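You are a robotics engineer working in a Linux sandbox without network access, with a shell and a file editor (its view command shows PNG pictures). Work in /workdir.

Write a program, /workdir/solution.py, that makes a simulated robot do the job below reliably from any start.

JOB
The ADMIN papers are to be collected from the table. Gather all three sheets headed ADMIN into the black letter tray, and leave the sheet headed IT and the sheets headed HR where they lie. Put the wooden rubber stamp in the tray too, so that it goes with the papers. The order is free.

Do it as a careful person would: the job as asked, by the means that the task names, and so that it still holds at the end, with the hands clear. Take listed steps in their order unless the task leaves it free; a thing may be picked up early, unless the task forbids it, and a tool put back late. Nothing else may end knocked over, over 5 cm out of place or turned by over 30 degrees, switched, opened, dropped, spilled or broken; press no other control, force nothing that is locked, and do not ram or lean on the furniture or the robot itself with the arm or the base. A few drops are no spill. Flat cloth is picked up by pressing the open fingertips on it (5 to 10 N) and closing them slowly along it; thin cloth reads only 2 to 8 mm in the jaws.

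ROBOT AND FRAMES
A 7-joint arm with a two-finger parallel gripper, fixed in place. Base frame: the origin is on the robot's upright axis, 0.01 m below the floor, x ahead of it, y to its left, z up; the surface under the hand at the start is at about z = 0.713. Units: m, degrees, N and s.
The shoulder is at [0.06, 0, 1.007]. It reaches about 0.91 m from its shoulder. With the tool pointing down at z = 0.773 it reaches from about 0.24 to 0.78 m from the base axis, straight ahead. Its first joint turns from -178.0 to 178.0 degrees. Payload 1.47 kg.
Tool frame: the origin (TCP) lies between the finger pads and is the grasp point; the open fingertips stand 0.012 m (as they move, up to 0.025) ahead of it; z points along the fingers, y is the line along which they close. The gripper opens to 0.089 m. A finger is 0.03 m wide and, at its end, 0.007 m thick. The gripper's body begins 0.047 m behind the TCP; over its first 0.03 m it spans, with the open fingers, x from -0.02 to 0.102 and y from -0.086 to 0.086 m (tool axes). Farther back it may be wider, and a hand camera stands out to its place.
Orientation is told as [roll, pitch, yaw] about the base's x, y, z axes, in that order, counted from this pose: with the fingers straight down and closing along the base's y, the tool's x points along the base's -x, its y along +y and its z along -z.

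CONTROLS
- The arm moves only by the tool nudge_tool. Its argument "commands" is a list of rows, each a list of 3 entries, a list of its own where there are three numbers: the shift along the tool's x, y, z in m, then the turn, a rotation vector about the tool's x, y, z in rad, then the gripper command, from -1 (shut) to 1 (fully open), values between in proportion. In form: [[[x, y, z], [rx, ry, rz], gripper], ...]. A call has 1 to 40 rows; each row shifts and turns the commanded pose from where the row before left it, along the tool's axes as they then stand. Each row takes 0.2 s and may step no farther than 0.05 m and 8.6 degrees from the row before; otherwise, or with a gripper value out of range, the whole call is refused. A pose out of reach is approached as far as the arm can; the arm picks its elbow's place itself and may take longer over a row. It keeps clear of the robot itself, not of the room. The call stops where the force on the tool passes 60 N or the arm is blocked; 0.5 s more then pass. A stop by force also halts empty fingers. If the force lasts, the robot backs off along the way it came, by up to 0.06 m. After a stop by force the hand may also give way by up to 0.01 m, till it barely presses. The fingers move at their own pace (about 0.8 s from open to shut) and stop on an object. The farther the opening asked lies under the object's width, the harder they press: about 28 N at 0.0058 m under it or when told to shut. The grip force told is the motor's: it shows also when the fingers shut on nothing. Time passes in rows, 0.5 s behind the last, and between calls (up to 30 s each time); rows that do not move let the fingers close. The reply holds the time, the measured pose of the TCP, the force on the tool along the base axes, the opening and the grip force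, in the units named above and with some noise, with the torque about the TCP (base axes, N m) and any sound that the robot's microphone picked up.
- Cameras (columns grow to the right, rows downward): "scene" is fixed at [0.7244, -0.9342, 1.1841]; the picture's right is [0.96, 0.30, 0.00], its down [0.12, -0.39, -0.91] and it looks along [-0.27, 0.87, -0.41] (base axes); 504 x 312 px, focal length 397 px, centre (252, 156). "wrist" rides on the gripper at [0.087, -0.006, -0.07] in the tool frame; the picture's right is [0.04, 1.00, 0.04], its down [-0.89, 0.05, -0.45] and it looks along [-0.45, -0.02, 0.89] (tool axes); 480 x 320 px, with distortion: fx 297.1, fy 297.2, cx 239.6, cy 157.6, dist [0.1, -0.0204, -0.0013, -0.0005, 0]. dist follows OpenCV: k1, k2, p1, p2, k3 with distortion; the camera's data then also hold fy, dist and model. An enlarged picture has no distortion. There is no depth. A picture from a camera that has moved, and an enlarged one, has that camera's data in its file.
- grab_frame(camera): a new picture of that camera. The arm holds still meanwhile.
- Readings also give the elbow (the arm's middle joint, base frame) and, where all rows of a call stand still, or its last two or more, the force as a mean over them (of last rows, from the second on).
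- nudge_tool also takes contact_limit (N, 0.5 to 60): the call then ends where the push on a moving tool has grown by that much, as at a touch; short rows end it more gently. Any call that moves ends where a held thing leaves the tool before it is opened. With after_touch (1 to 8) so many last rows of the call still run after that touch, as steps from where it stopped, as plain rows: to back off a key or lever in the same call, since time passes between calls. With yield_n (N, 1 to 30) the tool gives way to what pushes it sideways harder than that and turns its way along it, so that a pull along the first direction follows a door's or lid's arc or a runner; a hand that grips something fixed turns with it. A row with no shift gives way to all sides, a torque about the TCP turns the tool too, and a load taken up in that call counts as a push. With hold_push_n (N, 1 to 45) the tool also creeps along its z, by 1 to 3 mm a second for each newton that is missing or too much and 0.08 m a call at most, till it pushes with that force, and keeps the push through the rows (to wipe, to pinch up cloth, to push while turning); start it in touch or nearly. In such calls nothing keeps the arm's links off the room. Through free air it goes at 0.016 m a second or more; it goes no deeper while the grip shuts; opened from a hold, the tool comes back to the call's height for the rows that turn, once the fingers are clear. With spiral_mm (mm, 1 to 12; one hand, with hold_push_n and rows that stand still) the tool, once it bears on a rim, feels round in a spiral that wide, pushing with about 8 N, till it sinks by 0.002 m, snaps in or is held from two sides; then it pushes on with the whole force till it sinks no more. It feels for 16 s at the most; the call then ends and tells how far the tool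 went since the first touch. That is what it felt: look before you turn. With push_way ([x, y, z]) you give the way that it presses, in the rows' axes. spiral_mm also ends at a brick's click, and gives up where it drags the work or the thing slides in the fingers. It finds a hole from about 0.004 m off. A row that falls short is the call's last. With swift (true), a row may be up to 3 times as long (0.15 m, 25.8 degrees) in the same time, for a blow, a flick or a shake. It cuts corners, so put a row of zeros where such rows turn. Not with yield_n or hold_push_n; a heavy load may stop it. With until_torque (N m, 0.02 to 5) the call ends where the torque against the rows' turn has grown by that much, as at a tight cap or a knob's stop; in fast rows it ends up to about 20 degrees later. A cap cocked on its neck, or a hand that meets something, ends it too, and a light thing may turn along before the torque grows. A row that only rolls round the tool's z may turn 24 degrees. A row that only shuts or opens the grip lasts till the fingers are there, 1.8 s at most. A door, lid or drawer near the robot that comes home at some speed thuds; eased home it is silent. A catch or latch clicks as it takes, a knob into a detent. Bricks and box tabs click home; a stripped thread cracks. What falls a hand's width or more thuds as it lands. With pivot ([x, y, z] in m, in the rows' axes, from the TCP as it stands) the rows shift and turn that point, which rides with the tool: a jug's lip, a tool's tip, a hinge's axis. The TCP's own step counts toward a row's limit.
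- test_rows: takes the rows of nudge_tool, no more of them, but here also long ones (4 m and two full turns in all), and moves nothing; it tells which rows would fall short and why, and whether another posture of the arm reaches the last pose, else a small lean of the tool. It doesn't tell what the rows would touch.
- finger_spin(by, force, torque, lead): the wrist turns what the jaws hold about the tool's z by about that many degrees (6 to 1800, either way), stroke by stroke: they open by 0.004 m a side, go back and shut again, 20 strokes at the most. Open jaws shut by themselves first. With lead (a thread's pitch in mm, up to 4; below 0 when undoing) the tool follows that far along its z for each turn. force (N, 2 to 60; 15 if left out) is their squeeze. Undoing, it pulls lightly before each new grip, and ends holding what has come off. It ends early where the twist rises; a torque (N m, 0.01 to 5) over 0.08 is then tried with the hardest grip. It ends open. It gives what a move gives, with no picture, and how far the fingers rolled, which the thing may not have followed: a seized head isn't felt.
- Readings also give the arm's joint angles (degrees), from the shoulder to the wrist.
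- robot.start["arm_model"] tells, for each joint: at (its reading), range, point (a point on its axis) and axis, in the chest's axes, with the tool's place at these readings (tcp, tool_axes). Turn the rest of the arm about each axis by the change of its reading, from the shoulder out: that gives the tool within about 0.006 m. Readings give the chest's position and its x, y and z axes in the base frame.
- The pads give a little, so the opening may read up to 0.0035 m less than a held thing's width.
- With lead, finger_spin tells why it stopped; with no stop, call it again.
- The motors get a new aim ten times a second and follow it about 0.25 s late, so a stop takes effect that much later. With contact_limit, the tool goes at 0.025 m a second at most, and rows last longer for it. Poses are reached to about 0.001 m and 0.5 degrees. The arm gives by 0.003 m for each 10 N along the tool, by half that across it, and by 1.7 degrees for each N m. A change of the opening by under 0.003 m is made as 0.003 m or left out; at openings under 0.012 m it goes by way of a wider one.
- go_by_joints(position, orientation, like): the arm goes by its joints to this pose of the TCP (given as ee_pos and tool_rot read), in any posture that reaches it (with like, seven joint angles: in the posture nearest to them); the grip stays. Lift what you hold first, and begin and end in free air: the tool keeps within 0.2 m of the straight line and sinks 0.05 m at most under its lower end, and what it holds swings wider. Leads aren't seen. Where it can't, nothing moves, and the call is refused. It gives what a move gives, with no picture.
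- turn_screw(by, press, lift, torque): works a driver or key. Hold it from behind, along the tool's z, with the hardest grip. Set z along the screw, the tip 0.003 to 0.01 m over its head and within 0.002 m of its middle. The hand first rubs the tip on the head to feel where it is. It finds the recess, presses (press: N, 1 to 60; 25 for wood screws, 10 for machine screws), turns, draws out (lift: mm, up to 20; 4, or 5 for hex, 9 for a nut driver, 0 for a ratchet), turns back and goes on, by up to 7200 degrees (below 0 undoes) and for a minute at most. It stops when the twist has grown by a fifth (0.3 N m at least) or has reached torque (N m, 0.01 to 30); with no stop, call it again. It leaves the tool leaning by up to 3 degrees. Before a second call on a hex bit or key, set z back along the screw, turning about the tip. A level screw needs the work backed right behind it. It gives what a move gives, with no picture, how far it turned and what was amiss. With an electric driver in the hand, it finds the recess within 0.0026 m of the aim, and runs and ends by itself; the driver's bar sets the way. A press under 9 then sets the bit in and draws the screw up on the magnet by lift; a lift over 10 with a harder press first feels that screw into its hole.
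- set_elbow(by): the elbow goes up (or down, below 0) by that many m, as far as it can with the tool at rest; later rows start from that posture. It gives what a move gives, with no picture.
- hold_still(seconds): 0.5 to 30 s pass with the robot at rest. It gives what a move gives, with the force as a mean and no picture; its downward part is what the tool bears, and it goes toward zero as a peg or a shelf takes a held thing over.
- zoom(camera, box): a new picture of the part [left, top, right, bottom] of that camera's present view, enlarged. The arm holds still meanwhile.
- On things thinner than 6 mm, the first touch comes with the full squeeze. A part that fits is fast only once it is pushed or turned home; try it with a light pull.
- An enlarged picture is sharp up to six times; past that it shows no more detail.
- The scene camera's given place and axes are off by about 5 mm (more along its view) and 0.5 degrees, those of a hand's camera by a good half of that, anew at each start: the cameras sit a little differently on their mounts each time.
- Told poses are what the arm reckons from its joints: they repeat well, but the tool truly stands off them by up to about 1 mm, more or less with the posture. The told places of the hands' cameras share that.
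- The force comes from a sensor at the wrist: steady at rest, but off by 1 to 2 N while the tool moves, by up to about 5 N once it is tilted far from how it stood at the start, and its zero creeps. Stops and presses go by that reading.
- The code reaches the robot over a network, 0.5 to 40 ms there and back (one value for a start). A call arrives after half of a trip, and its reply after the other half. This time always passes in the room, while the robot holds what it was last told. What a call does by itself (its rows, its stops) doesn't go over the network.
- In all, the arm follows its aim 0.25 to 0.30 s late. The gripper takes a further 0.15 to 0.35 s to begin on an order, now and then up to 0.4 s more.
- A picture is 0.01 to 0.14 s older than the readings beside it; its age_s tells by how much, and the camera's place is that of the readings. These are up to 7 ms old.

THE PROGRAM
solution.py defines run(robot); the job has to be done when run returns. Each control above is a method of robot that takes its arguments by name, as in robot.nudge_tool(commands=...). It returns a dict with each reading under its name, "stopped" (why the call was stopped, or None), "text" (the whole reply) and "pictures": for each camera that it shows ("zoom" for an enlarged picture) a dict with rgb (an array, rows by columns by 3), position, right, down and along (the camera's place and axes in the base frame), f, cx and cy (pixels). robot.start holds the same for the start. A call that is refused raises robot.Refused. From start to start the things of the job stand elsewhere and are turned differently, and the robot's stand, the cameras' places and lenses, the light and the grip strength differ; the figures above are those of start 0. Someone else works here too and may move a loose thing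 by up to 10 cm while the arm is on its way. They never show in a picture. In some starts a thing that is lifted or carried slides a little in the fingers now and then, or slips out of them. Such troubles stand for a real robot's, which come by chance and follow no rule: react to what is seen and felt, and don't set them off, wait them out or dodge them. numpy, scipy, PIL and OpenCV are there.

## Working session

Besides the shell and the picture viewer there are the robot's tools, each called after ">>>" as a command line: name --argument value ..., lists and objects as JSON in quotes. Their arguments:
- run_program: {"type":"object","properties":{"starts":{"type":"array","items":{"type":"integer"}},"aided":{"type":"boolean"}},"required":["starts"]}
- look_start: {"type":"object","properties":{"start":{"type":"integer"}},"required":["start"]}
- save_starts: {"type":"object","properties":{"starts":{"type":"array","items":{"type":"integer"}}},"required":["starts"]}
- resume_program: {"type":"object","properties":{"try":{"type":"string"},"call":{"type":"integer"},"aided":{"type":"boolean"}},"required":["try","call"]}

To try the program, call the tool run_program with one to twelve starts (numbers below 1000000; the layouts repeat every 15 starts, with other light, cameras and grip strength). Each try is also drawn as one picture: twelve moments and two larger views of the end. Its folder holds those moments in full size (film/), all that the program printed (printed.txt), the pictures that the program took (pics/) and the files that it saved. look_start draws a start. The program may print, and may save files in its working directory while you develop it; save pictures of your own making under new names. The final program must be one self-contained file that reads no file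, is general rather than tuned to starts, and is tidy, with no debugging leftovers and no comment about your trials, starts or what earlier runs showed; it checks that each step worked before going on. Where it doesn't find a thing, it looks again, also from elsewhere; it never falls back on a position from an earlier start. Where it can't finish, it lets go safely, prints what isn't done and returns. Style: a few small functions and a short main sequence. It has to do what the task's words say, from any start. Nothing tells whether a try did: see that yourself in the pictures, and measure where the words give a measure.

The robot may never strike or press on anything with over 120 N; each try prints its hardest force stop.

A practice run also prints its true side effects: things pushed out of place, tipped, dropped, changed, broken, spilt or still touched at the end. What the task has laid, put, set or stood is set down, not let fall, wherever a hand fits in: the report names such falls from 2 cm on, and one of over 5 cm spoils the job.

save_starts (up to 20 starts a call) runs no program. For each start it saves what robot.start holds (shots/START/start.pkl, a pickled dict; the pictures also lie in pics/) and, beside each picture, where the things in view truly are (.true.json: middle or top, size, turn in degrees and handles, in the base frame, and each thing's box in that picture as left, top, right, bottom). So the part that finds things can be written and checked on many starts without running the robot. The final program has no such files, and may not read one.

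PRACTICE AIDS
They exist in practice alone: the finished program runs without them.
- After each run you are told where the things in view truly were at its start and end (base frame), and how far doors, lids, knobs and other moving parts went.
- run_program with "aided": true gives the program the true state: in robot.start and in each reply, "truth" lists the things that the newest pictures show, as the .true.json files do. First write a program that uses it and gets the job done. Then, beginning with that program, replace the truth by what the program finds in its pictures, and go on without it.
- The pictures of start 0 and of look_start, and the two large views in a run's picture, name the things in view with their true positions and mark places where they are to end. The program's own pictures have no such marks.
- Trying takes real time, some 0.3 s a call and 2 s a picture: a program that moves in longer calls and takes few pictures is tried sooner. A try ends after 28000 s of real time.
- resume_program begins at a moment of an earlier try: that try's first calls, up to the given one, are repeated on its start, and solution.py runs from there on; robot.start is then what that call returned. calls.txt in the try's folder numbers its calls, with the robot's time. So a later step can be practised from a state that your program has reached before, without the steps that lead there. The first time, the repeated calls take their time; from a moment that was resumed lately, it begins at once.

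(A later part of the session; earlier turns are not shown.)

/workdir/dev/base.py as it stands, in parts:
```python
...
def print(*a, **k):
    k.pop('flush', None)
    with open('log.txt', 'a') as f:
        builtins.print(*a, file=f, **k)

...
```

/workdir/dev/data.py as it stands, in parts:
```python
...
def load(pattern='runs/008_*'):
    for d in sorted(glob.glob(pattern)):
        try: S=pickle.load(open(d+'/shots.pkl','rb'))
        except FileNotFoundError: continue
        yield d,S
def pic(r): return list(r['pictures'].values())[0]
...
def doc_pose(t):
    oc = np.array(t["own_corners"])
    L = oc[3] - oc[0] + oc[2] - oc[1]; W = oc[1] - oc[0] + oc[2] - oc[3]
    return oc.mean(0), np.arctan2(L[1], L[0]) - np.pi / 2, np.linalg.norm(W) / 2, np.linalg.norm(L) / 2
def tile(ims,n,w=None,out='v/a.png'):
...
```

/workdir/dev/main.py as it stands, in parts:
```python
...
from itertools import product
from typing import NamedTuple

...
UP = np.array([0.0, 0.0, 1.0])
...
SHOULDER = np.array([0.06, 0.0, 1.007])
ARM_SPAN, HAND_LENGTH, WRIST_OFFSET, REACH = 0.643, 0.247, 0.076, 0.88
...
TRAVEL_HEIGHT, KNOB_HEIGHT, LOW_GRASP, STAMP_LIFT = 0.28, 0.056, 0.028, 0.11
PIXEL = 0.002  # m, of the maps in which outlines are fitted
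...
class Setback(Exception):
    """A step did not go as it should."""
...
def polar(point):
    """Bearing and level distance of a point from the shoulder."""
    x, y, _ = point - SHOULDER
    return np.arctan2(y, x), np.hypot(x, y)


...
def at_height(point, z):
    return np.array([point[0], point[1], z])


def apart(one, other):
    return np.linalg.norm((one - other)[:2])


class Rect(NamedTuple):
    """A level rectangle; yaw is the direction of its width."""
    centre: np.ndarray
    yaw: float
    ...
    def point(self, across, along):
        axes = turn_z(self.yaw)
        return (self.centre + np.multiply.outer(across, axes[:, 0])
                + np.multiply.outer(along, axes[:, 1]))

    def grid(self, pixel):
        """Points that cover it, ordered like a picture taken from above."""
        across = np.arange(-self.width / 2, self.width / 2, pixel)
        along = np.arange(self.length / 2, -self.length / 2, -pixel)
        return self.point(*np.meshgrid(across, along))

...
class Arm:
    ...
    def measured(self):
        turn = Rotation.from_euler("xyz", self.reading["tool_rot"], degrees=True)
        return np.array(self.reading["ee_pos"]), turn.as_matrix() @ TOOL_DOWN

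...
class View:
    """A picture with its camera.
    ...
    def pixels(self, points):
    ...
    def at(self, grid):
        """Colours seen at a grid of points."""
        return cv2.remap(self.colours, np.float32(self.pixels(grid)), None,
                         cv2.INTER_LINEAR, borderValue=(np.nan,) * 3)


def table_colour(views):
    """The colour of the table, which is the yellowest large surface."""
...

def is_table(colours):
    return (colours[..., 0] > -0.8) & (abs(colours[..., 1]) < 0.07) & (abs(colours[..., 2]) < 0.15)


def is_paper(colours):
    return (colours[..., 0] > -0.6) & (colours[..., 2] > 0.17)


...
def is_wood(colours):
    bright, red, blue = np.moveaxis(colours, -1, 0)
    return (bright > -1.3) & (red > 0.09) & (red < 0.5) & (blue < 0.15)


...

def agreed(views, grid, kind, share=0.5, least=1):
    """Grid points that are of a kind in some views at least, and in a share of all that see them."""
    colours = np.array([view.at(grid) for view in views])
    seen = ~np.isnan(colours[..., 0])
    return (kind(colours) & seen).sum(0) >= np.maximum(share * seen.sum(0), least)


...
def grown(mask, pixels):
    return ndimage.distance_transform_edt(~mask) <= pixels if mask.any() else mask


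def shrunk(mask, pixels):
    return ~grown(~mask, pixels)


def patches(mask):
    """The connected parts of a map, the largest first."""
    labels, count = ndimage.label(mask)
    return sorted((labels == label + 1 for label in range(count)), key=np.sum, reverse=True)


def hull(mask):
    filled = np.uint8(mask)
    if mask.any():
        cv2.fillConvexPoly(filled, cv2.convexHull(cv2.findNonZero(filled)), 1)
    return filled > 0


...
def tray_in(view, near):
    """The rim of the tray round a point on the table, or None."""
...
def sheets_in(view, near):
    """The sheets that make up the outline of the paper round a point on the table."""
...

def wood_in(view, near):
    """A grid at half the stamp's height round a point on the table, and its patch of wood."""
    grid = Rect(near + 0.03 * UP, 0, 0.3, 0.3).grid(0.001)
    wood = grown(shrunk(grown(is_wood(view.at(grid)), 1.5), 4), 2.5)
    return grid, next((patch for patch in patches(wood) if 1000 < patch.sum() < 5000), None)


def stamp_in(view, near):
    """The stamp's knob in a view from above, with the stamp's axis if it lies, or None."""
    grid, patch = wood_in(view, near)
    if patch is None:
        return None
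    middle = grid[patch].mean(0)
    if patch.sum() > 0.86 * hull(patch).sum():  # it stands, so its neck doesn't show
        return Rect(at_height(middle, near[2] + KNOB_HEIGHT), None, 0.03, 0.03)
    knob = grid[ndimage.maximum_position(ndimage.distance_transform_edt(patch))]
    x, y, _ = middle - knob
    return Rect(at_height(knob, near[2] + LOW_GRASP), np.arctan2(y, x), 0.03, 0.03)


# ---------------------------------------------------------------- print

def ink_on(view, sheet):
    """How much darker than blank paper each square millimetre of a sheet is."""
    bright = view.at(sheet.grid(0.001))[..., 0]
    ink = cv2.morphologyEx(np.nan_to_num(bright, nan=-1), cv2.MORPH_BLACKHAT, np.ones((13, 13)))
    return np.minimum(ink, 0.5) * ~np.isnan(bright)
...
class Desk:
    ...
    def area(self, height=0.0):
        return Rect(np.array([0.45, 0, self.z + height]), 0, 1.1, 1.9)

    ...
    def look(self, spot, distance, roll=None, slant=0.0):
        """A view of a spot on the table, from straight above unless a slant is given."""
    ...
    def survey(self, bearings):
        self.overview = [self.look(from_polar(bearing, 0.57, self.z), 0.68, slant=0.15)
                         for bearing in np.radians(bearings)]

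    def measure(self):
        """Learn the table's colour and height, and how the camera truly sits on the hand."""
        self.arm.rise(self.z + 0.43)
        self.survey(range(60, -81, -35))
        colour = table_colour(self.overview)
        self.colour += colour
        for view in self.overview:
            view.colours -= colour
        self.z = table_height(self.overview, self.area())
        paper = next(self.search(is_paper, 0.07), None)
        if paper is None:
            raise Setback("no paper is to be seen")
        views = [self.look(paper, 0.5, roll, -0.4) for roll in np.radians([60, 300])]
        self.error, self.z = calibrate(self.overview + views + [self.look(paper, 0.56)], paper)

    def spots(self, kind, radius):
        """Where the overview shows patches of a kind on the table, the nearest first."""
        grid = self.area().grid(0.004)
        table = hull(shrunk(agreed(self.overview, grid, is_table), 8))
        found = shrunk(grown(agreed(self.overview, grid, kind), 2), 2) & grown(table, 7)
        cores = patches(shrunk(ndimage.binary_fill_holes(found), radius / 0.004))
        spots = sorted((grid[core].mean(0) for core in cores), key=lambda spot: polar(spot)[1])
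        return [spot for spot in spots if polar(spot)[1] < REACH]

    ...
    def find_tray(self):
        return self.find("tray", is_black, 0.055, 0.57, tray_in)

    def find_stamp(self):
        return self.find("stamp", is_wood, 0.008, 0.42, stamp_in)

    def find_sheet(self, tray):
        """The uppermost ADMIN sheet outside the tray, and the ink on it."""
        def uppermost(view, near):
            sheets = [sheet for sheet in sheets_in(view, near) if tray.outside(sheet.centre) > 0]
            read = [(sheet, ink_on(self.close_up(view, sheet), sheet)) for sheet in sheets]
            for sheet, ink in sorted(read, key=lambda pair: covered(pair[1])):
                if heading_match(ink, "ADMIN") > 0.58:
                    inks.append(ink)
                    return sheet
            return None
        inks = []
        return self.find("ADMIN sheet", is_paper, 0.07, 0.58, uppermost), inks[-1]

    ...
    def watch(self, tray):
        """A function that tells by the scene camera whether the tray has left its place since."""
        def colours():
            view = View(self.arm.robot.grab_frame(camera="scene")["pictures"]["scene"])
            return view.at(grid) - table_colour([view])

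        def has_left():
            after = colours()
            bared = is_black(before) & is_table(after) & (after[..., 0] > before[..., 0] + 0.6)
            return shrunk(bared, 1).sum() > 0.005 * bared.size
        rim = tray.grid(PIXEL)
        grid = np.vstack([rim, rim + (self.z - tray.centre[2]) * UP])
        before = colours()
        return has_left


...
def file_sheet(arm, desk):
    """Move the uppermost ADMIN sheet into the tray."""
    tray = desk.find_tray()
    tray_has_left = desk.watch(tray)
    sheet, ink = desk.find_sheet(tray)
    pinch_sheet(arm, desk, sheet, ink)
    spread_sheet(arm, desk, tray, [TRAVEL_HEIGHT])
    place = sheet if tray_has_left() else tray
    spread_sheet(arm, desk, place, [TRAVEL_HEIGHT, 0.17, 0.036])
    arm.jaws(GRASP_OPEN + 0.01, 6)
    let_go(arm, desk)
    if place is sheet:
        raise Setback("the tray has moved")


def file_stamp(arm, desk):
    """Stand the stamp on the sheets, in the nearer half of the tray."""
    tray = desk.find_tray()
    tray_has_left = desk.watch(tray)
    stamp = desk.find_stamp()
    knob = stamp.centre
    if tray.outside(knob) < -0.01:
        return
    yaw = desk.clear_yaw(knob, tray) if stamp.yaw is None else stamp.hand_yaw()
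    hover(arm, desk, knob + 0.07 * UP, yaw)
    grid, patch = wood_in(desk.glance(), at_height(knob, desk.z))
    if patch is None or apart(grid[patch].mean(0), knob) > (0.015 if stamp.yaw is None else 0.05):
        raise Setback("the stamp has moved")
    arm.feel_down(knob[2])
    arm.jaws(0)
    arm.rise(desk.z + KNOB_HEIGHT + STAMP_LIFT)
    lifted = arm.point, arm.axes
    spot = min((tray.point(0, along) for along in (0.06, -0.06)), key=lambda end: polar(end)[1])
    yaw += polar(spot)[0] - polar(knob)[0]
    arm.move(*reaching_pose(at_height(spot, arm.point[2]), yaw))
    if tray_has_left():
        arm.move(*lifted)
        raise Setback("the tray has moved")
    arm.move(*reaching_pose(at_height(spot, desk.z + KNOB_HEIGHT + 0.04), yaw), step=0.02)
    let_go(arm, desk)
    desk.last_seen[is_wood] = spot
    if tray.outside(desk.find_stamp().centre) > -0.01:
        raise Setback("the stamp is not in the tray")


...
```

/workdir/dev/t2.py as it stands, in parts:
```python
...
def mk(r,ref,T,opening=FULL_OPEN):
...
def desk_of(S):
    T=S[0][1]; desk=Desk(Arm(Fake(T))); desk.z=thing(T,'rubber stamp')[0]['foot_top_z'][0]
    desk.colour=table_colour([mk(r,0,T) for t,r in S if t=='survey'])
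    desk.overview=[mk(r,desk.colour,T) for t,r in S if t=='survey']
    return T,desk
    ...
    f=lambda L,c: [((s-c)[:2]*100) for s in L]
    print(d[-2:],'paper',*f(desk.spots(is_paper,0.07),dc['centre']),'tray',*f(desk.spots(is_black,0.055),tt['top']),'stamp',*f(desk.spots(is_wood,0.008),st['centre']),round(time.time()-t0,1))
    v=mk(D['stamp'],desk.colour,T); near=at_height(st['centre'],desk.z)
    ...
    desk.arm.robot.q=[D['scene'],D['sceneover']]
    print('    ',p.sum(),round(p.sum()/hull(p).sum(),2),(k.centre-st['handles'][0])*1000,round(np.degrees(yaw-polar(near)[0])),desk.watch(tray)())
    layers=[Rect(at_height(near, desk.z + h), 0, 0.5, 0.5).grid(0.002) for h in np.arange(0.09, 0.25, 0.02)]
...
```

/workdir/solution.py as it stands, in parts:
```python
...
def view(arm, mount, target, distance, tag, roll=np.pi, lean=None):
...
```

View /workdir/v/b.png

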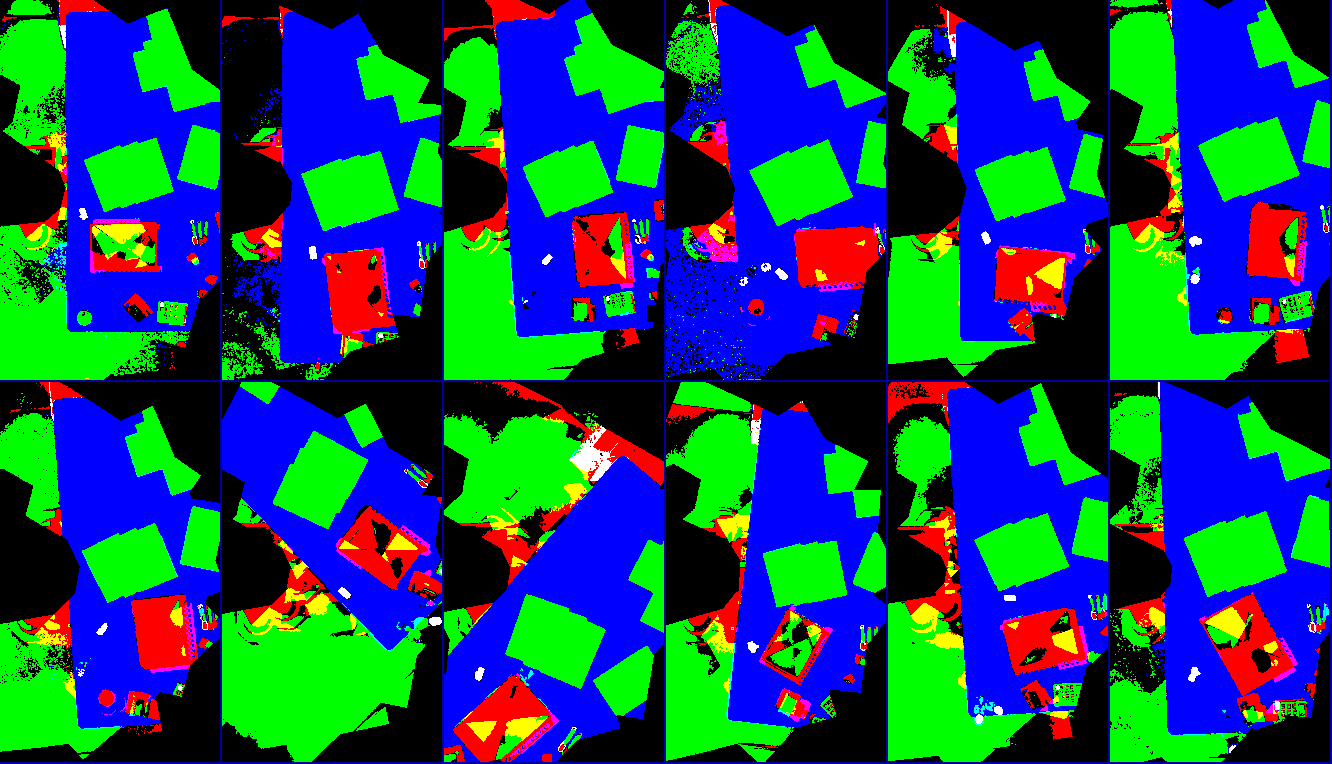

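View /workdir/v/a.png

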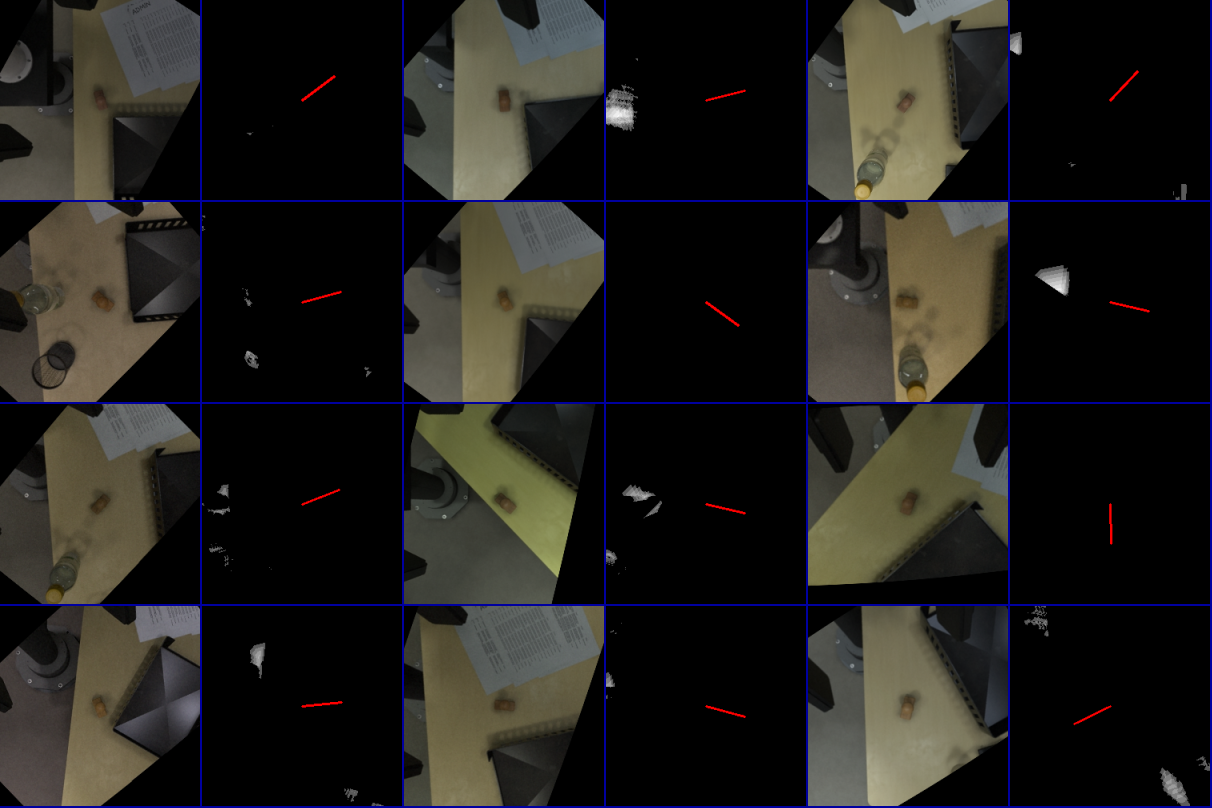

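>>> save_starts --starts '[100,101,102,103,104,105,106,107,108,109,110,111,112,113,114,115,116,117,118,119]'

```text
shots/100: start.pkl, pics/000_scene.true.json, pics/000_wrist.true.json
shots/101: start.pkl, pics/000_scene.true.json, pics/000_wrist.true.json
shots/102: start.pkl, pics/000_scene.true.json, pics/000_wrist.true.json
shots/103: start.pkl, pics/000_scene.true.json, pics/000_wrist.true.json
shots/104: start.pkl, pics/000_scene.true.json, pics/000_wrist.true.json
shots/105: start.pkl, pics/000_scene.true.json, pics/000_wrist.true.json
shots/106: start.pkl, pics/000_scene.true.json, pics/000_wrist.true.json
shots/107: start.pkl, pics/000_scene.true.json, pics/000_wrist.true.json
shots/108: start.pkl, pics/000_scene.true.json, pics/000_wrist.true.json
shots/109: start.pkl, pics/000_scene.true.json, pics/000_wrist.true.json
shots/110: start.pkl, pics/000_scene.true.json, pics/000_wrist.true.json
shots/111: start.pkl, pics/000_scene.true.json, pics/000_wrist.true.json
shots/112: start.pkl, pics/000_scene.true.json, pics/000_wrist.true.json
shots/113: start.pkl, pics/000_scene.true.json, pics/000_wrist.true.json
shots/114: start.pkl, pics/000_scene.true.json, pics/000_wrist.true.json
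shots/115: start.pkl, pics/000_scene.true.json, pics/000_wrist.true.json
shots/116: start.pkl, pics/000_scene.true.json, pics/000_wrist.true.json
shots/117: start.pkl, pics/000_scene.true.json, pics/000_wrist.true.json
shots/118: start.pkl, pics/000_scene.true.json, pics/000_wrist.true.json
shots/119: start.pkl, pics/000_scene.true.json, pics/000_wrist.true.json
```

>>> save_starts --starts '[120,121,122,123,124,125,126,127,128,129,130,131,132,133,134,135,136,137,138,139]'

```text
shots/120: start.pkl, pics/000_scene.true.json, pics/000_wrist.true.json
shots/121: start.pkl, pics/000_scene.true.json, pics/000_wrist.true.json
shots/122: start.pkl, pics/000_scene.true.json, pics/000_wrist.true.json
shots/123: start.pkl, pics/000_scene.true.json, pics/000_wrist.true.json
shots/124: start.pkl, pics/000_scene.true.json, pics/000_wrist.true.json
shots/125: start.pkl, pics/000_scene.true.json, pics/000_wrist.true.json
shots/126: start.pkl, pics/000_scene.true.json, pics/000_wrist.true.json
shots/127: start.pkl, pics/000_scene.true.json, pics/000_wrist.true.json
shots/128: start.pkl, pics/000_scene.true.json, pics/000_wrist.true.json
shots/129: start.pkl, pics/000_scene.true.json, pics/000_wrist.true.json
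shots/130: start.pkl, pics/000_scene.true.json, pics/000_wrist.true.json
shots/131: start.pkl, pics/000_scene.true.json, pics/000_wrist.true.json
shots/132: start.pkl, pics/000_scene.true.json, pics/000_wrist.true.json
shots/133: start.pkl, pics/000_scene.true.json, pics/000_wrist.true.json
shots/134: start.pkl, pics/000_scene.true.json, pics/000_wrist.true.json
shots/135: start.pkl, pics/000_scene.true.json, pics/000_wrist.true.json
shots/136: start.pkl, pics/000_scene.true.json, pics/000_wrist.true.json
shots/137: start.pkl, pics/000_scene.true.json, pics/000_wrist.true.json
shots/138: start.pkl, pics/000_scene.true.json, pics/000_wrist.true.json
shots/139: start.pkl, pics/000_scene.true.json, pics/000_wrist.true.json
```

>>> save_starts --starts '[140,141,142,143,144,145,146,147,148,149,150,151,152,153,154,155,156,157,158,159]'

```text
shots/140: start.pkl, pics/000_scene.true.json, pics/000_wrist.true.json
shots/141: start.pkl, pics/000_scene.true.json, pics/000_wrist.true.json
shots/142: start.pkl, pics/000_scene.true.json, pics/000_wrist.true.json
shots/143: start.pkl, pics/000_scene.true.json, pics/000_wrist.true.json
shots/144: start.pkl, pics/000_scene.true.json, pics/000_wrist.true.json
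shots/145: start.pkl, pics/000_scene.true.json, pics/000_wrist.true.json
shots/146: start.pkl, pics/000_scene.true.json, pics/000_wrist.true.json
shots/147: start.pkl, pics/000_scene.true.json, pics/000_wrist.true.json
shots/148: start.pkl, pics/000_scene.true.json, pics/000_wrist.true.json
shots/149: start.pkl, pics/000_scene.true.json, pics/000_wrist.true.json
shots/150: start.pkl, pics/000_scene.true.json, pics/000_wrist.true.json
shots/151: start.pkl, pics/000_scene.true.json, pics/000_wrist.true.json
shots/152: start.pkl, pics/000_scene.true.json, pics/000_wrist.true.json
shots/153: start.pkl, pics/000_scene.true.json, pics/000_wrist.true.json
shots/154: start.pkl, pics/000_scene.true.json, pics/000_wrist.true.json
shots/155: start.pkl, pics/000_scene.true.json, pics/000_wrist.true.json
shots/156: start.pkl, pics/000_scene.true.json, pics/000_wrist.true.json
shots/157: start.pkl, pics/000_scene.true.json, pics/000_wrist.true.json
shots/158: start.pkl, pics/000_scene.true.json, pics/000_wrist.true.json
shots/159: start.pkl, pics/000_scene.true.json, pics/000_wrist.true.json
```

```bash
cd /workdir && cat > dev/c1.py <<'E'
import sys,json; sys.path.insert(0,'dev')
from t2 import *
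np.set_printoptions(precision=2)
rows=[];ims=[]
for d in sorted(glob.glob('shots/*'),key=lambda d:int(d.split('/')[1])):
    T=pickle.load(open(d+'/start.pkl','rb')); tr=json.load(open(d+'/pics/000_scene.true.json'))
    if isinstance(tr,dict): tr=[v for v in tr.values() if isinstance(v,list)][0]
    v=View(T['pictures']['scene']); ref=table_colour([v]); v.colours-=ref
    docs=[t for t in tr if t['name']=='document']; st=[t for t in tr if t['name']=='rubber stamp']
    if len(docs)<3 or not st: continue
    r=Rect(*doc_pose(docs[1]))
    paper=np.nanmedian(v.at(r.grid(0.004)).reshape(-1,3),0)
    near=np.nanmedian(v.at(Rect(r.point(0,0.3),r.yaw,0.15,0.1).grid(0.004)).reshape(-1,3),0)
    wood=np.nanmedian(v.at(Rect(np.array(st[0]['handles'][0])+0.002*UP,0,0.008,0.008).grid(0.002)).reshape(-1,3),0)
    rows.append([int(d.split('/')[1]),*ref,*near,*paper,*wood]); ims.append(T['pictures']['scene']['rgb'])
R=np.array(rows); print(len(R))
print(np.nanpercentile(R[:,1:],[0,5,25,50,75,95,100],axis=0))
print(R[np.argsort(R[:,9])[:6]]); print(R[np.argsort(R[:,11])[:8]])
tile([ims[i] for i in [*np.argsort(R[:,9])[:3],*np.argsort(R[:,11])[:3]]],3)
E
python dev/c1.py 2>&1 | tail -30
```

```text
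numpy/lib/_nanfunctions_impl.py:1216: RuntimeWarning: All-NaN slice encountered
  return fnb._ureduce(a, func=_nanmedian, keepdims=keepdims,
75
[[ 3.55 -0.01 -0.66 -0.21 -0.11 -0.07 -0.14 -0.26  0.33 -1.08 -0.03 -0.94]
 [ 4.3   0.02 -0.52 -0.12 -0.01 -0.04 -0.03 -0.15  0.35 -0.99  0.1  -0.58]
 [ 4.57  0.05 -0.45 -0.08 -0.   -0.02  0.05 -0.13  0.39 -0.7   0.17 -0.37]
 [ 4.67  0.1  -0.38 -0.03  0.   -0.    0.14 -0.11  0.42 -0.47  0.2  -0.25]
 [ 4.78  0.13 -0.33  0.04  0.01  0.01  0.21 -0.1   0.46 -0.32  0.24 -0.13]
 [ 4.94  0.18 -0.28  0.58  0.01  0.03  0.56 -0.08  0.53  0.01  0.31  0.01]
 [ 5.01  0.27 -0.25  1.12  0.07  0.21  1.35 -0.02  0.62  0.64  0.37  0.22]]
[[106.     4.76   0.02  -0.33  -0.05   0.    -0.01   0.09  -0.1    0.33  -0.47   0.24  -0.22]
 [128.     4.79   0.06  -0.31    nan    nan    nan   0.04  -0.09   0.33  -0.85   0.24  -0.54]
 [140.     4.82  -0.01  -0.33  -0.03  -0.     0.    -0.02  -0.13   0.34  -0.52   0.18  -0.17]
 [136.     4.46   0.05  -0.36  -0.13   0.    -0.03   0.28  -0.09   0.35  -0.11   0.06  -0.07]
 [145.     4.6    0.15  -0.33    nan    nan    nan   0.3   -0.11   0.36  -1.04   0.21  -0.35]
 [  1.     4.65   0.05  -0.26   0.26   0.    -0.01   0.36  -0.09   0.36  -0.45   0.2   -0.49]]
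[[156.     4.65   0.11  -0.33    nan    nan    nan   0.2   -0.11   0.36   0.15  -0.03   0.22]
 [158.     4.47   0.13  -0.34    nan    nan    nan   0.15  -0.14   0.4   -0.3    0.01  -0.  ]
 [105.     4.88  -0.01  -0.27  -0.08   0.    -0.01   0.1   -0.13   0.42  -0.46   0.02  -0.06]
 [136.     4.46   0.05  -0.36  -0.13   0.    -0.03   0.28  -0.09   0.35  -0.11   0.06  -0.07]
 [159.     4.72   0.11  -0.31  -0.05   0.01  -0.03   0.03  -0.12   0.41  -0.51   0.11   0.09]
 [107.     4.74   0.05  -0.35  -0.02   0.    -0.02   0.08  -0.1    0.37  -0.35   0.12  -0.03]
 [125.     4.68   0.15  -0.34  -0.09   0.    -0.01   0.18  -0.14   0.44  -0.43   0.13  -0.27]
 [103.     4.59   0.18  -0.46  -0.09   0.    -0.04   0.01  -0.14   0.47  -0.24   0.13  -0.05]]
```

```bash
cd /workdir && cat > dev/c2.py <<'E'
import sys,json; sys.path.insert(0,'dev')
from t2 import *
np.set_printoptions(precision=2)
rows=[];ims=[]
for d in sorted(glob.glob('shots/*'),key=lambda d:int(d.split('/')[1])):
    T=pickle.load(open(d+'/start.pkl','rb')); tr=json.load(open(d+'/pics/000_scene.true.json'))
    if isinstance(tr,dict): tr=[v for v in tr.values() if isinstance(v,list)][0]
    v=View(T['pictures']['scene'])
    st=[t for t in tr if t['name']=='rubber stamp'];docs=[t for t in tr if t['name']=='document']
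    if not st: continue
    r=Rect(*doc_pose(docs[1])); c=v.at(Rect(r.centre,r.yaw,0.5,0.8).grid(0.005)).reshape(-1,3); c=c[c[:,2]<np.nanpercentile(c[:,2],40)]
    v.colours-=np.median(c,0)
    u,w=np.int32(v.pixels(np.array(st[0]['centre'])))
    if u<20 or w>290: continue
    c=v.colours[w-20:w+20,u-20:u+20].reshape(-1,3); c=c[np.argsort(-c[:,1])[:60]]
    rows.append([int(d.split('/')[1]),*np.median(c,0)]); ims.append(cv2.resize(T['pictures']['scene']['rgb'][w-20:w+20,u-20:u+20],(160,160),interpolation=cv2.INTER_CUBIC))
R=np.array(rows); o=np.argsort(R[:,2]); print(len(R)); print(R[o[:8]]); print(R[o[-3:]])
tile([np.uint8(np.clip(ims[i]*1.6,0,255)) for i in [*o[:12],*o[-4:]]],8)
E
python dev/c2.py 2>&1 | tail -30
```

```text
75
[[105.    -0.9    0.15  -0.39]
 [155.    -0.97   0.17  -0.4 ]
 [149.    -0.65   0.18  -0.46]
 [125.    -0.85   0.19  -0.6 ]
 [ 14.    -0.61   0.21  -0.35]
 [115.    -0.95   0.22  -0.57]
 [ 10.    -0.85   0.22  -0.39]
 [131.    -1.81   0.23  -0.29]]
[[  8.    -1.1    0.38  -0.65]
 [141.    -0.56   0.39  -0.44]
 [124.    -0.67   0.4   -0.71]]
```

View /workdir/v/a.png

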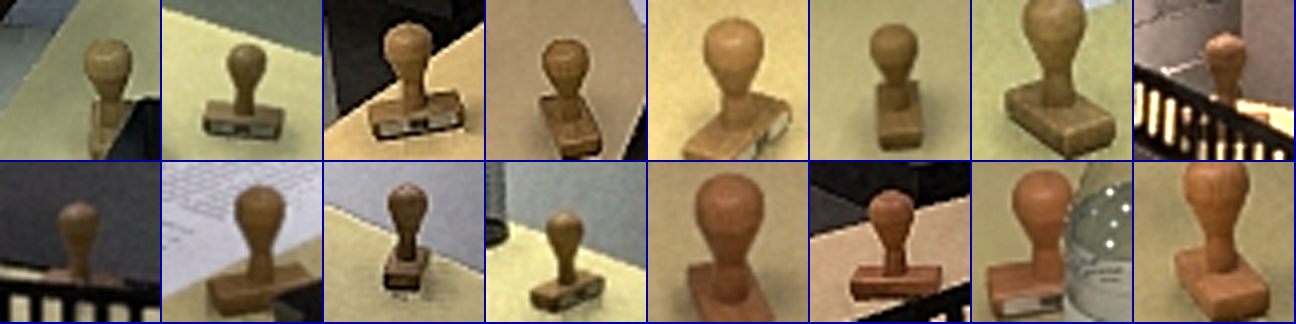

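```bash
cd /workdir && python - <<'E'
s=open('dev/main.py').read()
def rep(a,b,n=1):
    global s
    assert s.count(a)>=1,a
    s=s.replace(a,b)
rep('''def is_table(colours):
    return (colours[..., 0] > -0.8) & (abs(colours[..., 1]) < 0.07) & (abs(colours[..., 2]) < 0.15)
''','''def is_table(colours):
    return (abs(colours) < [0.8, 0.07, 0.15]).all(-1)


def is_clearly_table(colours):
    return is_table(2 * colours)
''')
rep('''(bright > -1.3) & (red > 0.09) & (red < 0.5) & (blue < 0.15)''','''(bright > -1.3) & (red - 0.25 * blue > 0.09) & (red < 0.5) & (blue < 0.15)''')
rep('''def agreed(views, grid, kind, share=0.5, least=1):
    """Grid points that are of a kind in some views at least, and in a share of all that see them."""
    colours = np.array([view.at(grid) for view in views])
    seen = ~np.isnan(colours[..., 0])
    return (kind(colours) & seen).sum(0) >= np.maximum(share * seen.sum(0), least)
''','''class Kind(NamedTuple):
    """How a thing shows in the overview, and from how far it is then measured."""
    name: str
    colour: Callable
    share: float  # of the views that have to agree on the colour
    radius: float
    distance: float


TRAY = Kind("tray", is_black, share=0.5, radius=0.055, distance=0.57)
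SHEET = Kind("ADMIN sheet", is_paper, share=1, radius=0.07, distance=0.58)
STAMP = Kind("stamp", is_wood, share=1, radius=0.007, distance=0.43)


def agreed(views, grid, colour, share=1, least=1):
    """Grid points that have a colour in a share of the views that see them."""
    colours = np.array([view.at(grid) for view in views])
    seen = ~np.isnan(colours[..., 0])
    return (colour(colours) & seen).sum(0) >= np.maximum(share * seen.sum(0), least)
''')
rep("from typing import NamedTuple","from typing import Callable, NamedTuple")
a=s.index("    def spots(self"); b=s.index("    def find_sheet")
s=s[:a]+'''    def bare_table(self, grid):
        """Where the overview shows the table top."""
        bare = agreed(self.overview, grid, is_clearly_table, share=0.5)
        return max(patches(shrunk(bare, 2)), key=np.sum, default=bare)

    def spots(self, kind):
        """Where the overview shows patches of a kind on the table, the nearest first."""
        grid = self.area().grid(0.004)
        found = shrunk(grown(agreed(self.overview, grid, kind.colour, kind.share), 2), 2)
        found = ndimage.binary_fill_holes(found & hull(self.bare_table(grid)))
        spots = [grid[core].mean(0) for core in patches(shrunk(found, kind.radius / 0.004))]
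        return sorted((spot for spot in spots if reach_to(spot) < REACH), key=reach_to)

    def search(self, kind):
        """Places to look for a thing: where it was seen last, then those of a new overview."""
        yield from [self.last_seen[kind]] if kind in self.last_seen else self.spots(kind)
        self.survey(range(-90, 91, 30))
        yield from self.spots(kind)

    def find(self, kind, detect):
        """Search for a thing, and measure it from straight above."""
        for spot in self.search(kind):
            for _ in range(3):
                spot = at_height(spot, self.z)
                thing = detect(self.look(spot, kind.distance), spot)
                if thing is None:
                    break
                if apart(thing.centre, spot) < 0.02 + kind.radius / 2:
                    self.last_seen[kind] = thing.centre
                    return thing
                spot = thing.centre
        raise Setback(f"no {kind.name} is to be seen")

'''+s[b:]
rep('self.search(is_paper, 0.07)','self.search(SHEET)')
rep('self.find("ADMIN sheet", is_paper, 0.07, 0.58, uppermost)','self.find(SHEET, uppermost)')
rep('desk.find_tray()','desk.find(TRAY, tray_in)')
rep('desk.find_stamp()','desk.find(STAMP, stamp_in)')
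rep('key=lambda end: polar(end)[1]','key=reach_to')
rep('''def apart(one, other):
    return np.linalg.norm((one - other)[:2])
''','''def apart(one, other):
    return np.linalg.norm((one - other)[:2])


def reach_to(point):
    return apart(point, SHOULDER)
''')
rep('''            return view.at(grid) - table_colour([view])
''','''            return view.at(grid) - np.nanmedian(view.at(table)[self.bare_table(table)], axis=0)
''')
rep('''        rim = tray.grid(PIXEL)
''','''        table, rim = self.area().grid(0.004), tray.grid(PIXEL)
''')
a=s.index("def wood_in"); b=s.index("# ---------------------------------------------------------------- print")
s=s[:a]+'''def wood_in(view, near):
    """A grid at half the stamp's height round a point on the table, and its oblong patch of wood."""
    grid = Rect(near + 0.03 * UP, 0, 0.34, 0.34).grid(0.001)
    wood = grown(shrunk(grown(is_wood(view.at(grid)), 1.5), 4), 2.5)
    for patch in sorted(patches(wood), key=lambda patch: apart(grid[patch].mean(0), near)):
        patch = ndimage.binary_fill_holes(patch)
        _, radius = cv2.minEnclosingCircle(cv2.findNonZero(np.uint8(patch)))
        if 25 < radius < 60 and 1000 < patch.sum() < 0.62 * np.pi * radius ** 2:
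            return grid, patch
    return grid, None


def stamp_in(view, near):
    """The stamp's knob in a view from above, with the stamp's axis if it lies, or None."""
    grid, patch = wood_in(view, near)
    if patch is None:
        return None
    middle = grid[patch].mean(0)
    if patch.sum() > 0.86 * hull(patch).sum():  # it stands, so its neck doesn't show
        return Rect(at_height(middle, near[2] + KNOB_HEIGHT), None, 0.03, 0.03)
    knob = grid[ndimage.maximum_position(ndimage.distance_transform_edt(patch))]
    x, y, _ = middle - knob
    return Rect(at_height(knob, near[2] + LOW_GRASP), np.arctan2(y, x), 0.03, 0.03)


'''+s[b:]
rep('''    """The connected parts of a map, the largest first."""
    labels, count = ndimage.label(mask)
    return sorted((labels == label + 1 for label in range(count)), key=np.sum, reverse=True)
''','''    labels, count = ndimage.label(mask)
    return [labels == label + 1 for label in range(count)]
''')
open('dev/main.py','w').write(s)
E
cat > dev/tail.py <<'E'


# ======== development logging
import time as _time, pickle as _pickle, traceback as _tb, sys as _sys
_T0 = _time.time(); _SHOTS = []
np.set_printoptions(precision=4, suppress=True, linewidth=200)
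def _log(*a):
    with open('log.txt', 'a') as f: print(f"[{_time.time()-_T0:5.0f}]", *a, file=f)
def _doc(t):
    oc = np.array(t["own_corners"]); L = oc[3] - oc[0] + oc[2] - oc[1]; W = oc[1] - oc[0] + oc[2] - oc[3]
    return f"doc {oc.mean(0)} top {t['top_z']} yaw {np.degrees(np.arctan2(L[1], L[0]))-90:.1f} w {np.linalg.norm(W)/2:.3f} l {np.linalg.norm(L)/2:.3f} open {t.get('lies_open')}"
class _Proxy:
    def __init__(s, robot): s.r = robot; s.start = robot.start; s.Refused = robot.Refused; s.n = 0; s.last = robot.start; s.seen = set()
    def __getattr__(s, name):
        def call(**kw):
            who = "/".join(f.name for f in _tb.extract_stack()[:-1] if f.filename == _tb.extract_stack()[-1].filename and f.name not in ("run", "persist", "send", "w", "<lambda>"))
            try: r = getattr(s.r, name)(**kw)
            except s.r.Refused as e:
                _log("REFUSED", who, name, str(e)[:200]); raise
            s.n += 1
            if "ee_pos" in r:
                s.last = r
                _log(f"#{s.n} {who} n={len(kw.get('commands', []))} t={r['clock']} p={r['ee_pos']} r={r['tool_rot']} F={r.get('mean force', r['force'])} o={r['opening']} J={np.round(r['joint angles']).astype(int).tolist()}", ("STOP " + r['stopped'][:120]) if r['stopped'] else "", {k: v for k, v in r.items() if 'sound' in k or 'hear' in k} or '')
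            else:
                _log(f"#{s.n} {who} {name} {kw} shot {len(_SHOTS)}")
                _SHOTS.append((who, dict(r, pose={k: s.last[k] for k in ("ee_pos", "tool_rot", "opening")})))
                for t in r.get("truth", []):
                    try: line = _doc(t) if t["name"] == "document" else f"{t['name']} {t.get('centre', t.get('top'))} yaw {t['yaw']} tilt {t.get('tilt')} {t['size']}" if t["name"] in ("rubber stamp", "tray") else None
                    except Exception: line = str(t)
                    if line and line not in s.seen: s.seen.add(line); _log("        TRUE", line)
            return r
        return call
def _wrap(owner, name):
    f = owner[name] if isinstance(owner, dict) else getattr(owner, name)
    def w(*a, **k):
        r = f(*a, **k); _log("    ", name, "->", str(r).replace("np.float64", "").replace("array", "")); return r
    owner.__setitem__(name, w) if isinstance(owner, dict) else setattr(owner, name, w)
Rect.__repr__ = lambda r: f"R({r.centre} {None if r.yaw is None else round(float(np.degrees(r.yaw)),1)} {r.width:.3f})"
for _n in "table_height calibrate tray_in sheets_in stamp_in heading_match covered print_shift overhang".split():
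    if _n in globals(): _wrap(globals(), _n)
for _n in "spots clear_yaw".split():
    if hasattr(Desk, _n): _wrap(Desk, _n)
_init = Setback.__init__
Setback.__init__ = lambda s, m: (_log("SETBACK", m), _init(s, m))[1]
_run = run
def run(robot):
    _SHOTS.append(("start", robot.start))
    try: _run(_Proxy(robot))
    except Exception: _log(_tb.format_exc()); raise
    finally: _pickle.dump(_SHOTS, open("shots.pkl", "wb"))
E
cat > dev/mk.sh <<'E'
cd /workdir; cat dev/main.py dev/tail.py $1 > solution.py; python -c "import solution"
E
sh dev/mk.sh
sed -i 's/desk.spots(is_paper,0.07)/desk.spots(SHEET)/; s/desk.spots(is_black,0.055)/desk.spots(TRAY)/; s/desk.spots(is_wood,0.008)/desk.spots(STAMP)/; s/p.sum(),round/p.sum(),round(p.sum()\/np.pi\/cv2.minEnclosingCircle(cv2.findNonZero(np.uint8(p)))[1]**2,2),round/' dev/t2.py; python dev/t2.py
cat > dev/t3.py <<'E'
import sys; sys.path.insert(0,'dev')
from t2 import *
for d,S in load('runs/007*'):
    T,desk=desk_of(S); D=dict(S); tt=thing(T,'tray')[0]; st=thing(T,'rubber stamp')[0]; docs=thing(T,'document')
    print(d)
    for t,r in S:
        if t=='tray':
            tr=tray_in(mk(r,desk.colour,T),at_height(tt['top'],desk.z)); tt=thing(r,'tray')[0]
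            print('  tray',None if tr is None else np.array([*(tr.centre-tt['top'])[:2]*1000,(np.degrees(tr.yaw)-tt['yaw']+90)%180-90,(tr.width-tt['size'][0]*1.065)*1000]))
        if t=='pile':
            o=[]
            for s in sheets_in(mk(r,desk.colour,T),at_height(docs[1]['centre'],desk.z)):
                k=int(np.argmin([np.linalg.norm(doc_pose(t)[0]-s.centre) for t in docs])); cc,y,w,l=doc_pose(docs[k])
                o+=[k,np.array([*(s.centre-cc)[:2]*1000,(np.degrees(s.yaw-y)+90)%180-90,(s.width-w)*1000])]
            print('  pile',*o)
    g,p=wood_in(mk(D['stampnear'],desk.colour,T,0.065),at_height(st['centre'],desk.z))
    print('  near',None if p is None else ((g[p].mean(0)-st['centre'])[:2]*1000,p.sum(),p.sum()/np.pi/cv2.minEnclosingCircle(cv2.findNonZero(np.uint8(p)))[1]**2))
E
python dev/t3.py
```

```text
15 paper [-0.1  0. ] tray [-0.4  0.5] stamp [-0.2 -0.2] 0.3
     1524 0.56 0.94 [ 0.3  0.3 -1. ] 240 False
16 paper [ 0.1 -0. ] [15.3 57.5] [37.2  5.1] tray [ 1.8 -2.2] stamp [ 0.  -0.2] [53.1  4.4] 0.3
     1838 0.57 0.96 [ 1.8  0.1 -6. ] 240 False
18 paper [-0.2 -0.6] [36.5 10.5] tray [ 2.  -1.4] stamp [-0.1 -0.6] 0.3
     1518 0.58 0.96 [-3.8 -4.9 -1. ] 269 False
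19 paper [0.3 0.2] [ 8.6 57.4] tray [ 2.5 -1.2] stamp [ 0.5 -0.4] 0.3
     2139 0.6 0.95 [ 3.  -1.2 -8. ] 240 False
20 paper [ 0. -0.] tray [ 0.9 -1.4] stamp [-0.2 -0.1] 0.3
     1616 0.58 0.95 [-0.2  0.1 -1. ] 180 False
21 paper [-0.3  0.2] tray [2.3 0.3] stamp [-0.4  0.3] 0.3
     1874 0.58 0.97 [-1.7  1.3 -7. ] 210 False
23 paper [-0.   0.6] [ 9.5 56.4] tray [ 3.3 -0.9] stamp [0.3 0.5] 0.3
     1699 0.57 0.95 [ 2.5  2.8 -3. ] 240 False
24 paper [0.  0.6] tray [1.1 1.2] stamp [0.4 0. ] 0.3
     1928 0.58 0.95 [ 2.7  1.6 -6. ] 180 False
25 paper [-0.4  0.2] tray [0.1 1.2] stamp [-0.6  0.1] 0.3
     2063 0.58 0.95 [ -2.2   2.4 -10. ] 180 False
26 paper [ 0.1 -0. ] tray [ 1.2 -1.1] stamp [ 0.2 -0.2] 0.3
     1558 0.59 0.95 [ 1.5 -1.   0. ] 240 False
27 paper [-0.2  0.5] tray [ 3.  -0.2] stamp [0.1 0.2] 0.3
     1550 0.56 0.95 [ 0.1  4.5 -3. ] 181 False
28 paper [ 0.1 -0.5] tray [ 2.  -2.4] stamp [-0.5 -0.7] 0.3
     2061 0.56 0.95 [-1.9 -3.4 -9. ] 90 False
runs/007_start10
  tray [-1.8  3.4  0.2 -1.9]
  pile 0 [-3.8  1.2 -0.1  3.7] 2 [-0.4 -0.9 -0.1  5.2] 1 [-2.8  0.2 -0.1  5.1]
  tray [-1.8  3.4  0.2 -2.1]
  pile 0 [-3.3  1.2 -0.2  3.7] 2 [-0.3 -1.3 -0.2  5. ]
  tray [-2.3  2.8  0.1 -1.2]
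  pile 2 [-1.  -2.  -0.1  5.3]
  tray [-1.8  3.3  0.2 -2.1]
  tray [-1.8  3.3  0.2 -1.7]
  near (array([-11.5,   7.8]), np.int64(3602), np.float64(0.5693698125679076))
runs/007_start14
  tray [ 1.6 -2.   0.3 -3.9]
  pile 0 [ 2.6 -0.1 -0.1 -0.5] 1 [1.9 0.  0.2 0.4]
  tray [ 1.2 -1.7  0.3 -4.7]
  pile 0 [ 3.7 -3.  -0.6 -0.5] 1 [-2.5 30.2 85.6  0.8]
  tray [ 80.3 -20.  -89.9  50.6]
  pile 2 [ 3.9 -3.5 -0.9  1.5]
  tray [ 1.6 -1.5  0.3 -5.4]
  tray [ 1.4 -1.3  0.4 -4. ]
  near (array([-3.6,  0.7]), np.int64(2403), np.float64(0.5394179092526363))
runs/007_start2
  tray [15.5  0.5 -0.2 -6.9]
  pile 0 [-3.5 -0.3  0.  -0.1] 1 [11.2 -2.1 -4.9  0.2] 1 [-4.8  0.2  0.  -0.2]
  tray [-2.   3.  -0.3 -7.1]
  pile 0 [-3.7 -1.9 -0.6 -0.2] 2 [-4.7 -3.5 -0.3 -0.9]
  tray [-0.8  0.6 -0.1 -7. ]
  pile 2 [-3.8 -3.5 -0.5 -0.8]
  tray [-1.8  2.4 -0.3 -7.9]
  tray [-2.4  2.4 -0.3 -7.9]
  near (array([-4.9,  3.8]), np.int64(2597), np.float64(0.4669002667970483))
runs/007_start7
  tray [-4.3  0.4  0.  -7.9]
  pile 0 [-1.7 -1.3 -0.1  0. ] 1 [33.1  6.2 -5.3  0.6] 1 [-2.2 -1.1 -0.  -0.3]
  tray [-3.1  0.4  0.  -7. ]
  pile 0 [-5.5  0.  -0.2 -0.7] 2 [-6.7 -0.6  0.  -0.8]
  tray [-5.   0.7 -0.  -9. ]
  pile 2 [-6.3  2.7 -0.5 -0.2]
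  tray [-4.3  1.5  0.  -8.9]
  tray [-3.8 -0.4  0.1 -8.2]
  near (array([-8.3, -3.5]), np.int64(2910), np.float64(0.5109086805343813))
```

```bash
cd /workdir && cat > dev/t4.py <<'E'
import sys; sys.path.insert(0,'dev')
from t2 import *
ims=[]
for d,picks in (('runs/007_start14',[('pile',0),('pile',1),('tray',2)]),('runs/007_start2',[('tray',0),('pile',0)]),('runs/007_start7',[('pile',0)])):
    S=next(load(d))[1]
    T,desk=desk_of(S)
    for tag,k in picks:
        r=[r for t,r in S if t==tag][k]; v=mk(r,desk.colour,T)
        ims+=[pic(r)['rgb'],np.dstack([f(v.colours) for f in (is_black,is_paper,is_table)])*1.0]
tile(ims,4,380)
E
python dev/t4.py
```

```text
(no output)
```

View /workdir/v/a.png

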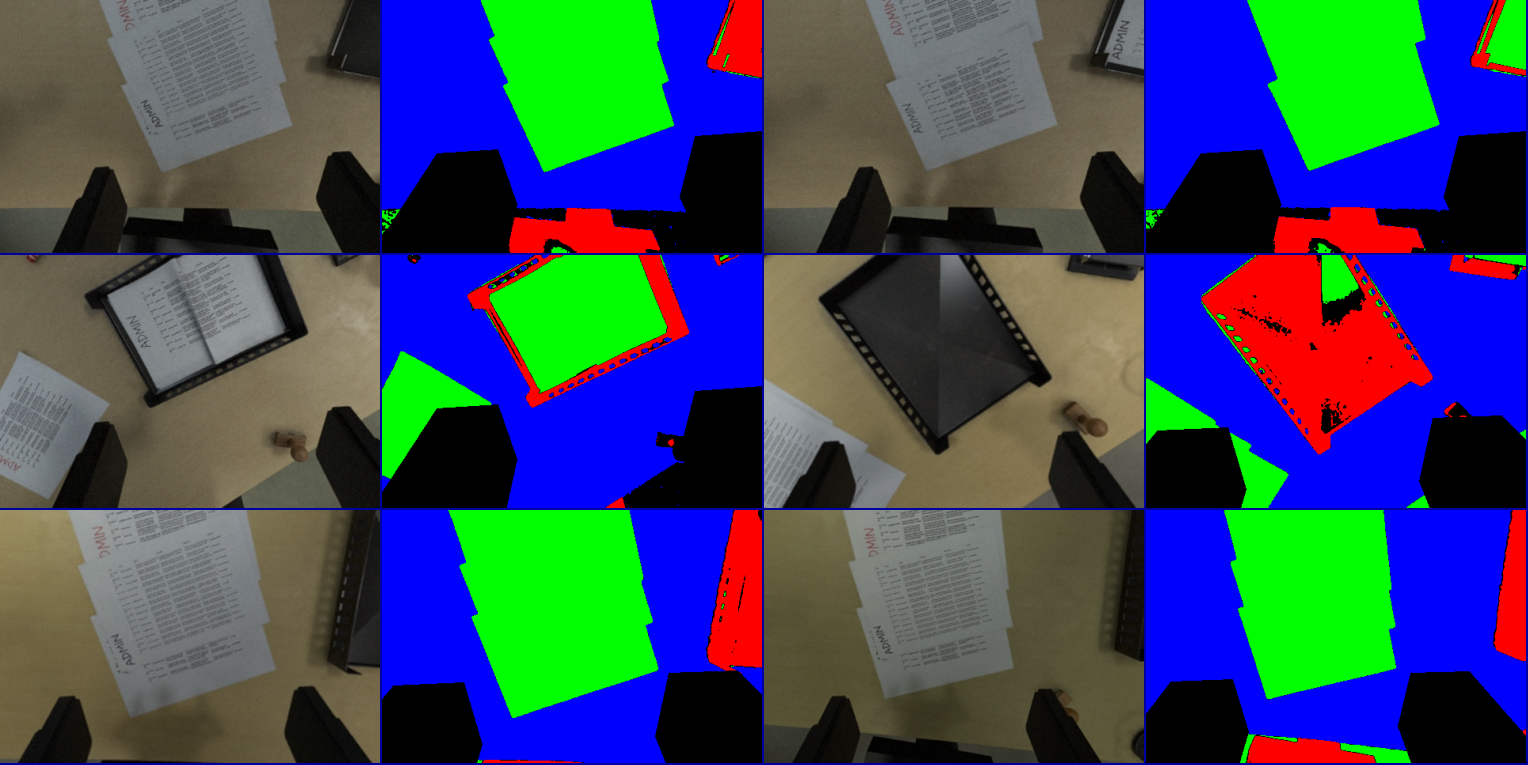

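```bash
cd /workdir && sed -i 's/< 0.62 \* np.pi/< 0.72 * np.pi/; s/(0.015 if stamp.yaw is None/(0.025 if stamp.yaw is None/' dev/main.py && sh dev/mk.sh
```

```text
(no output)
```

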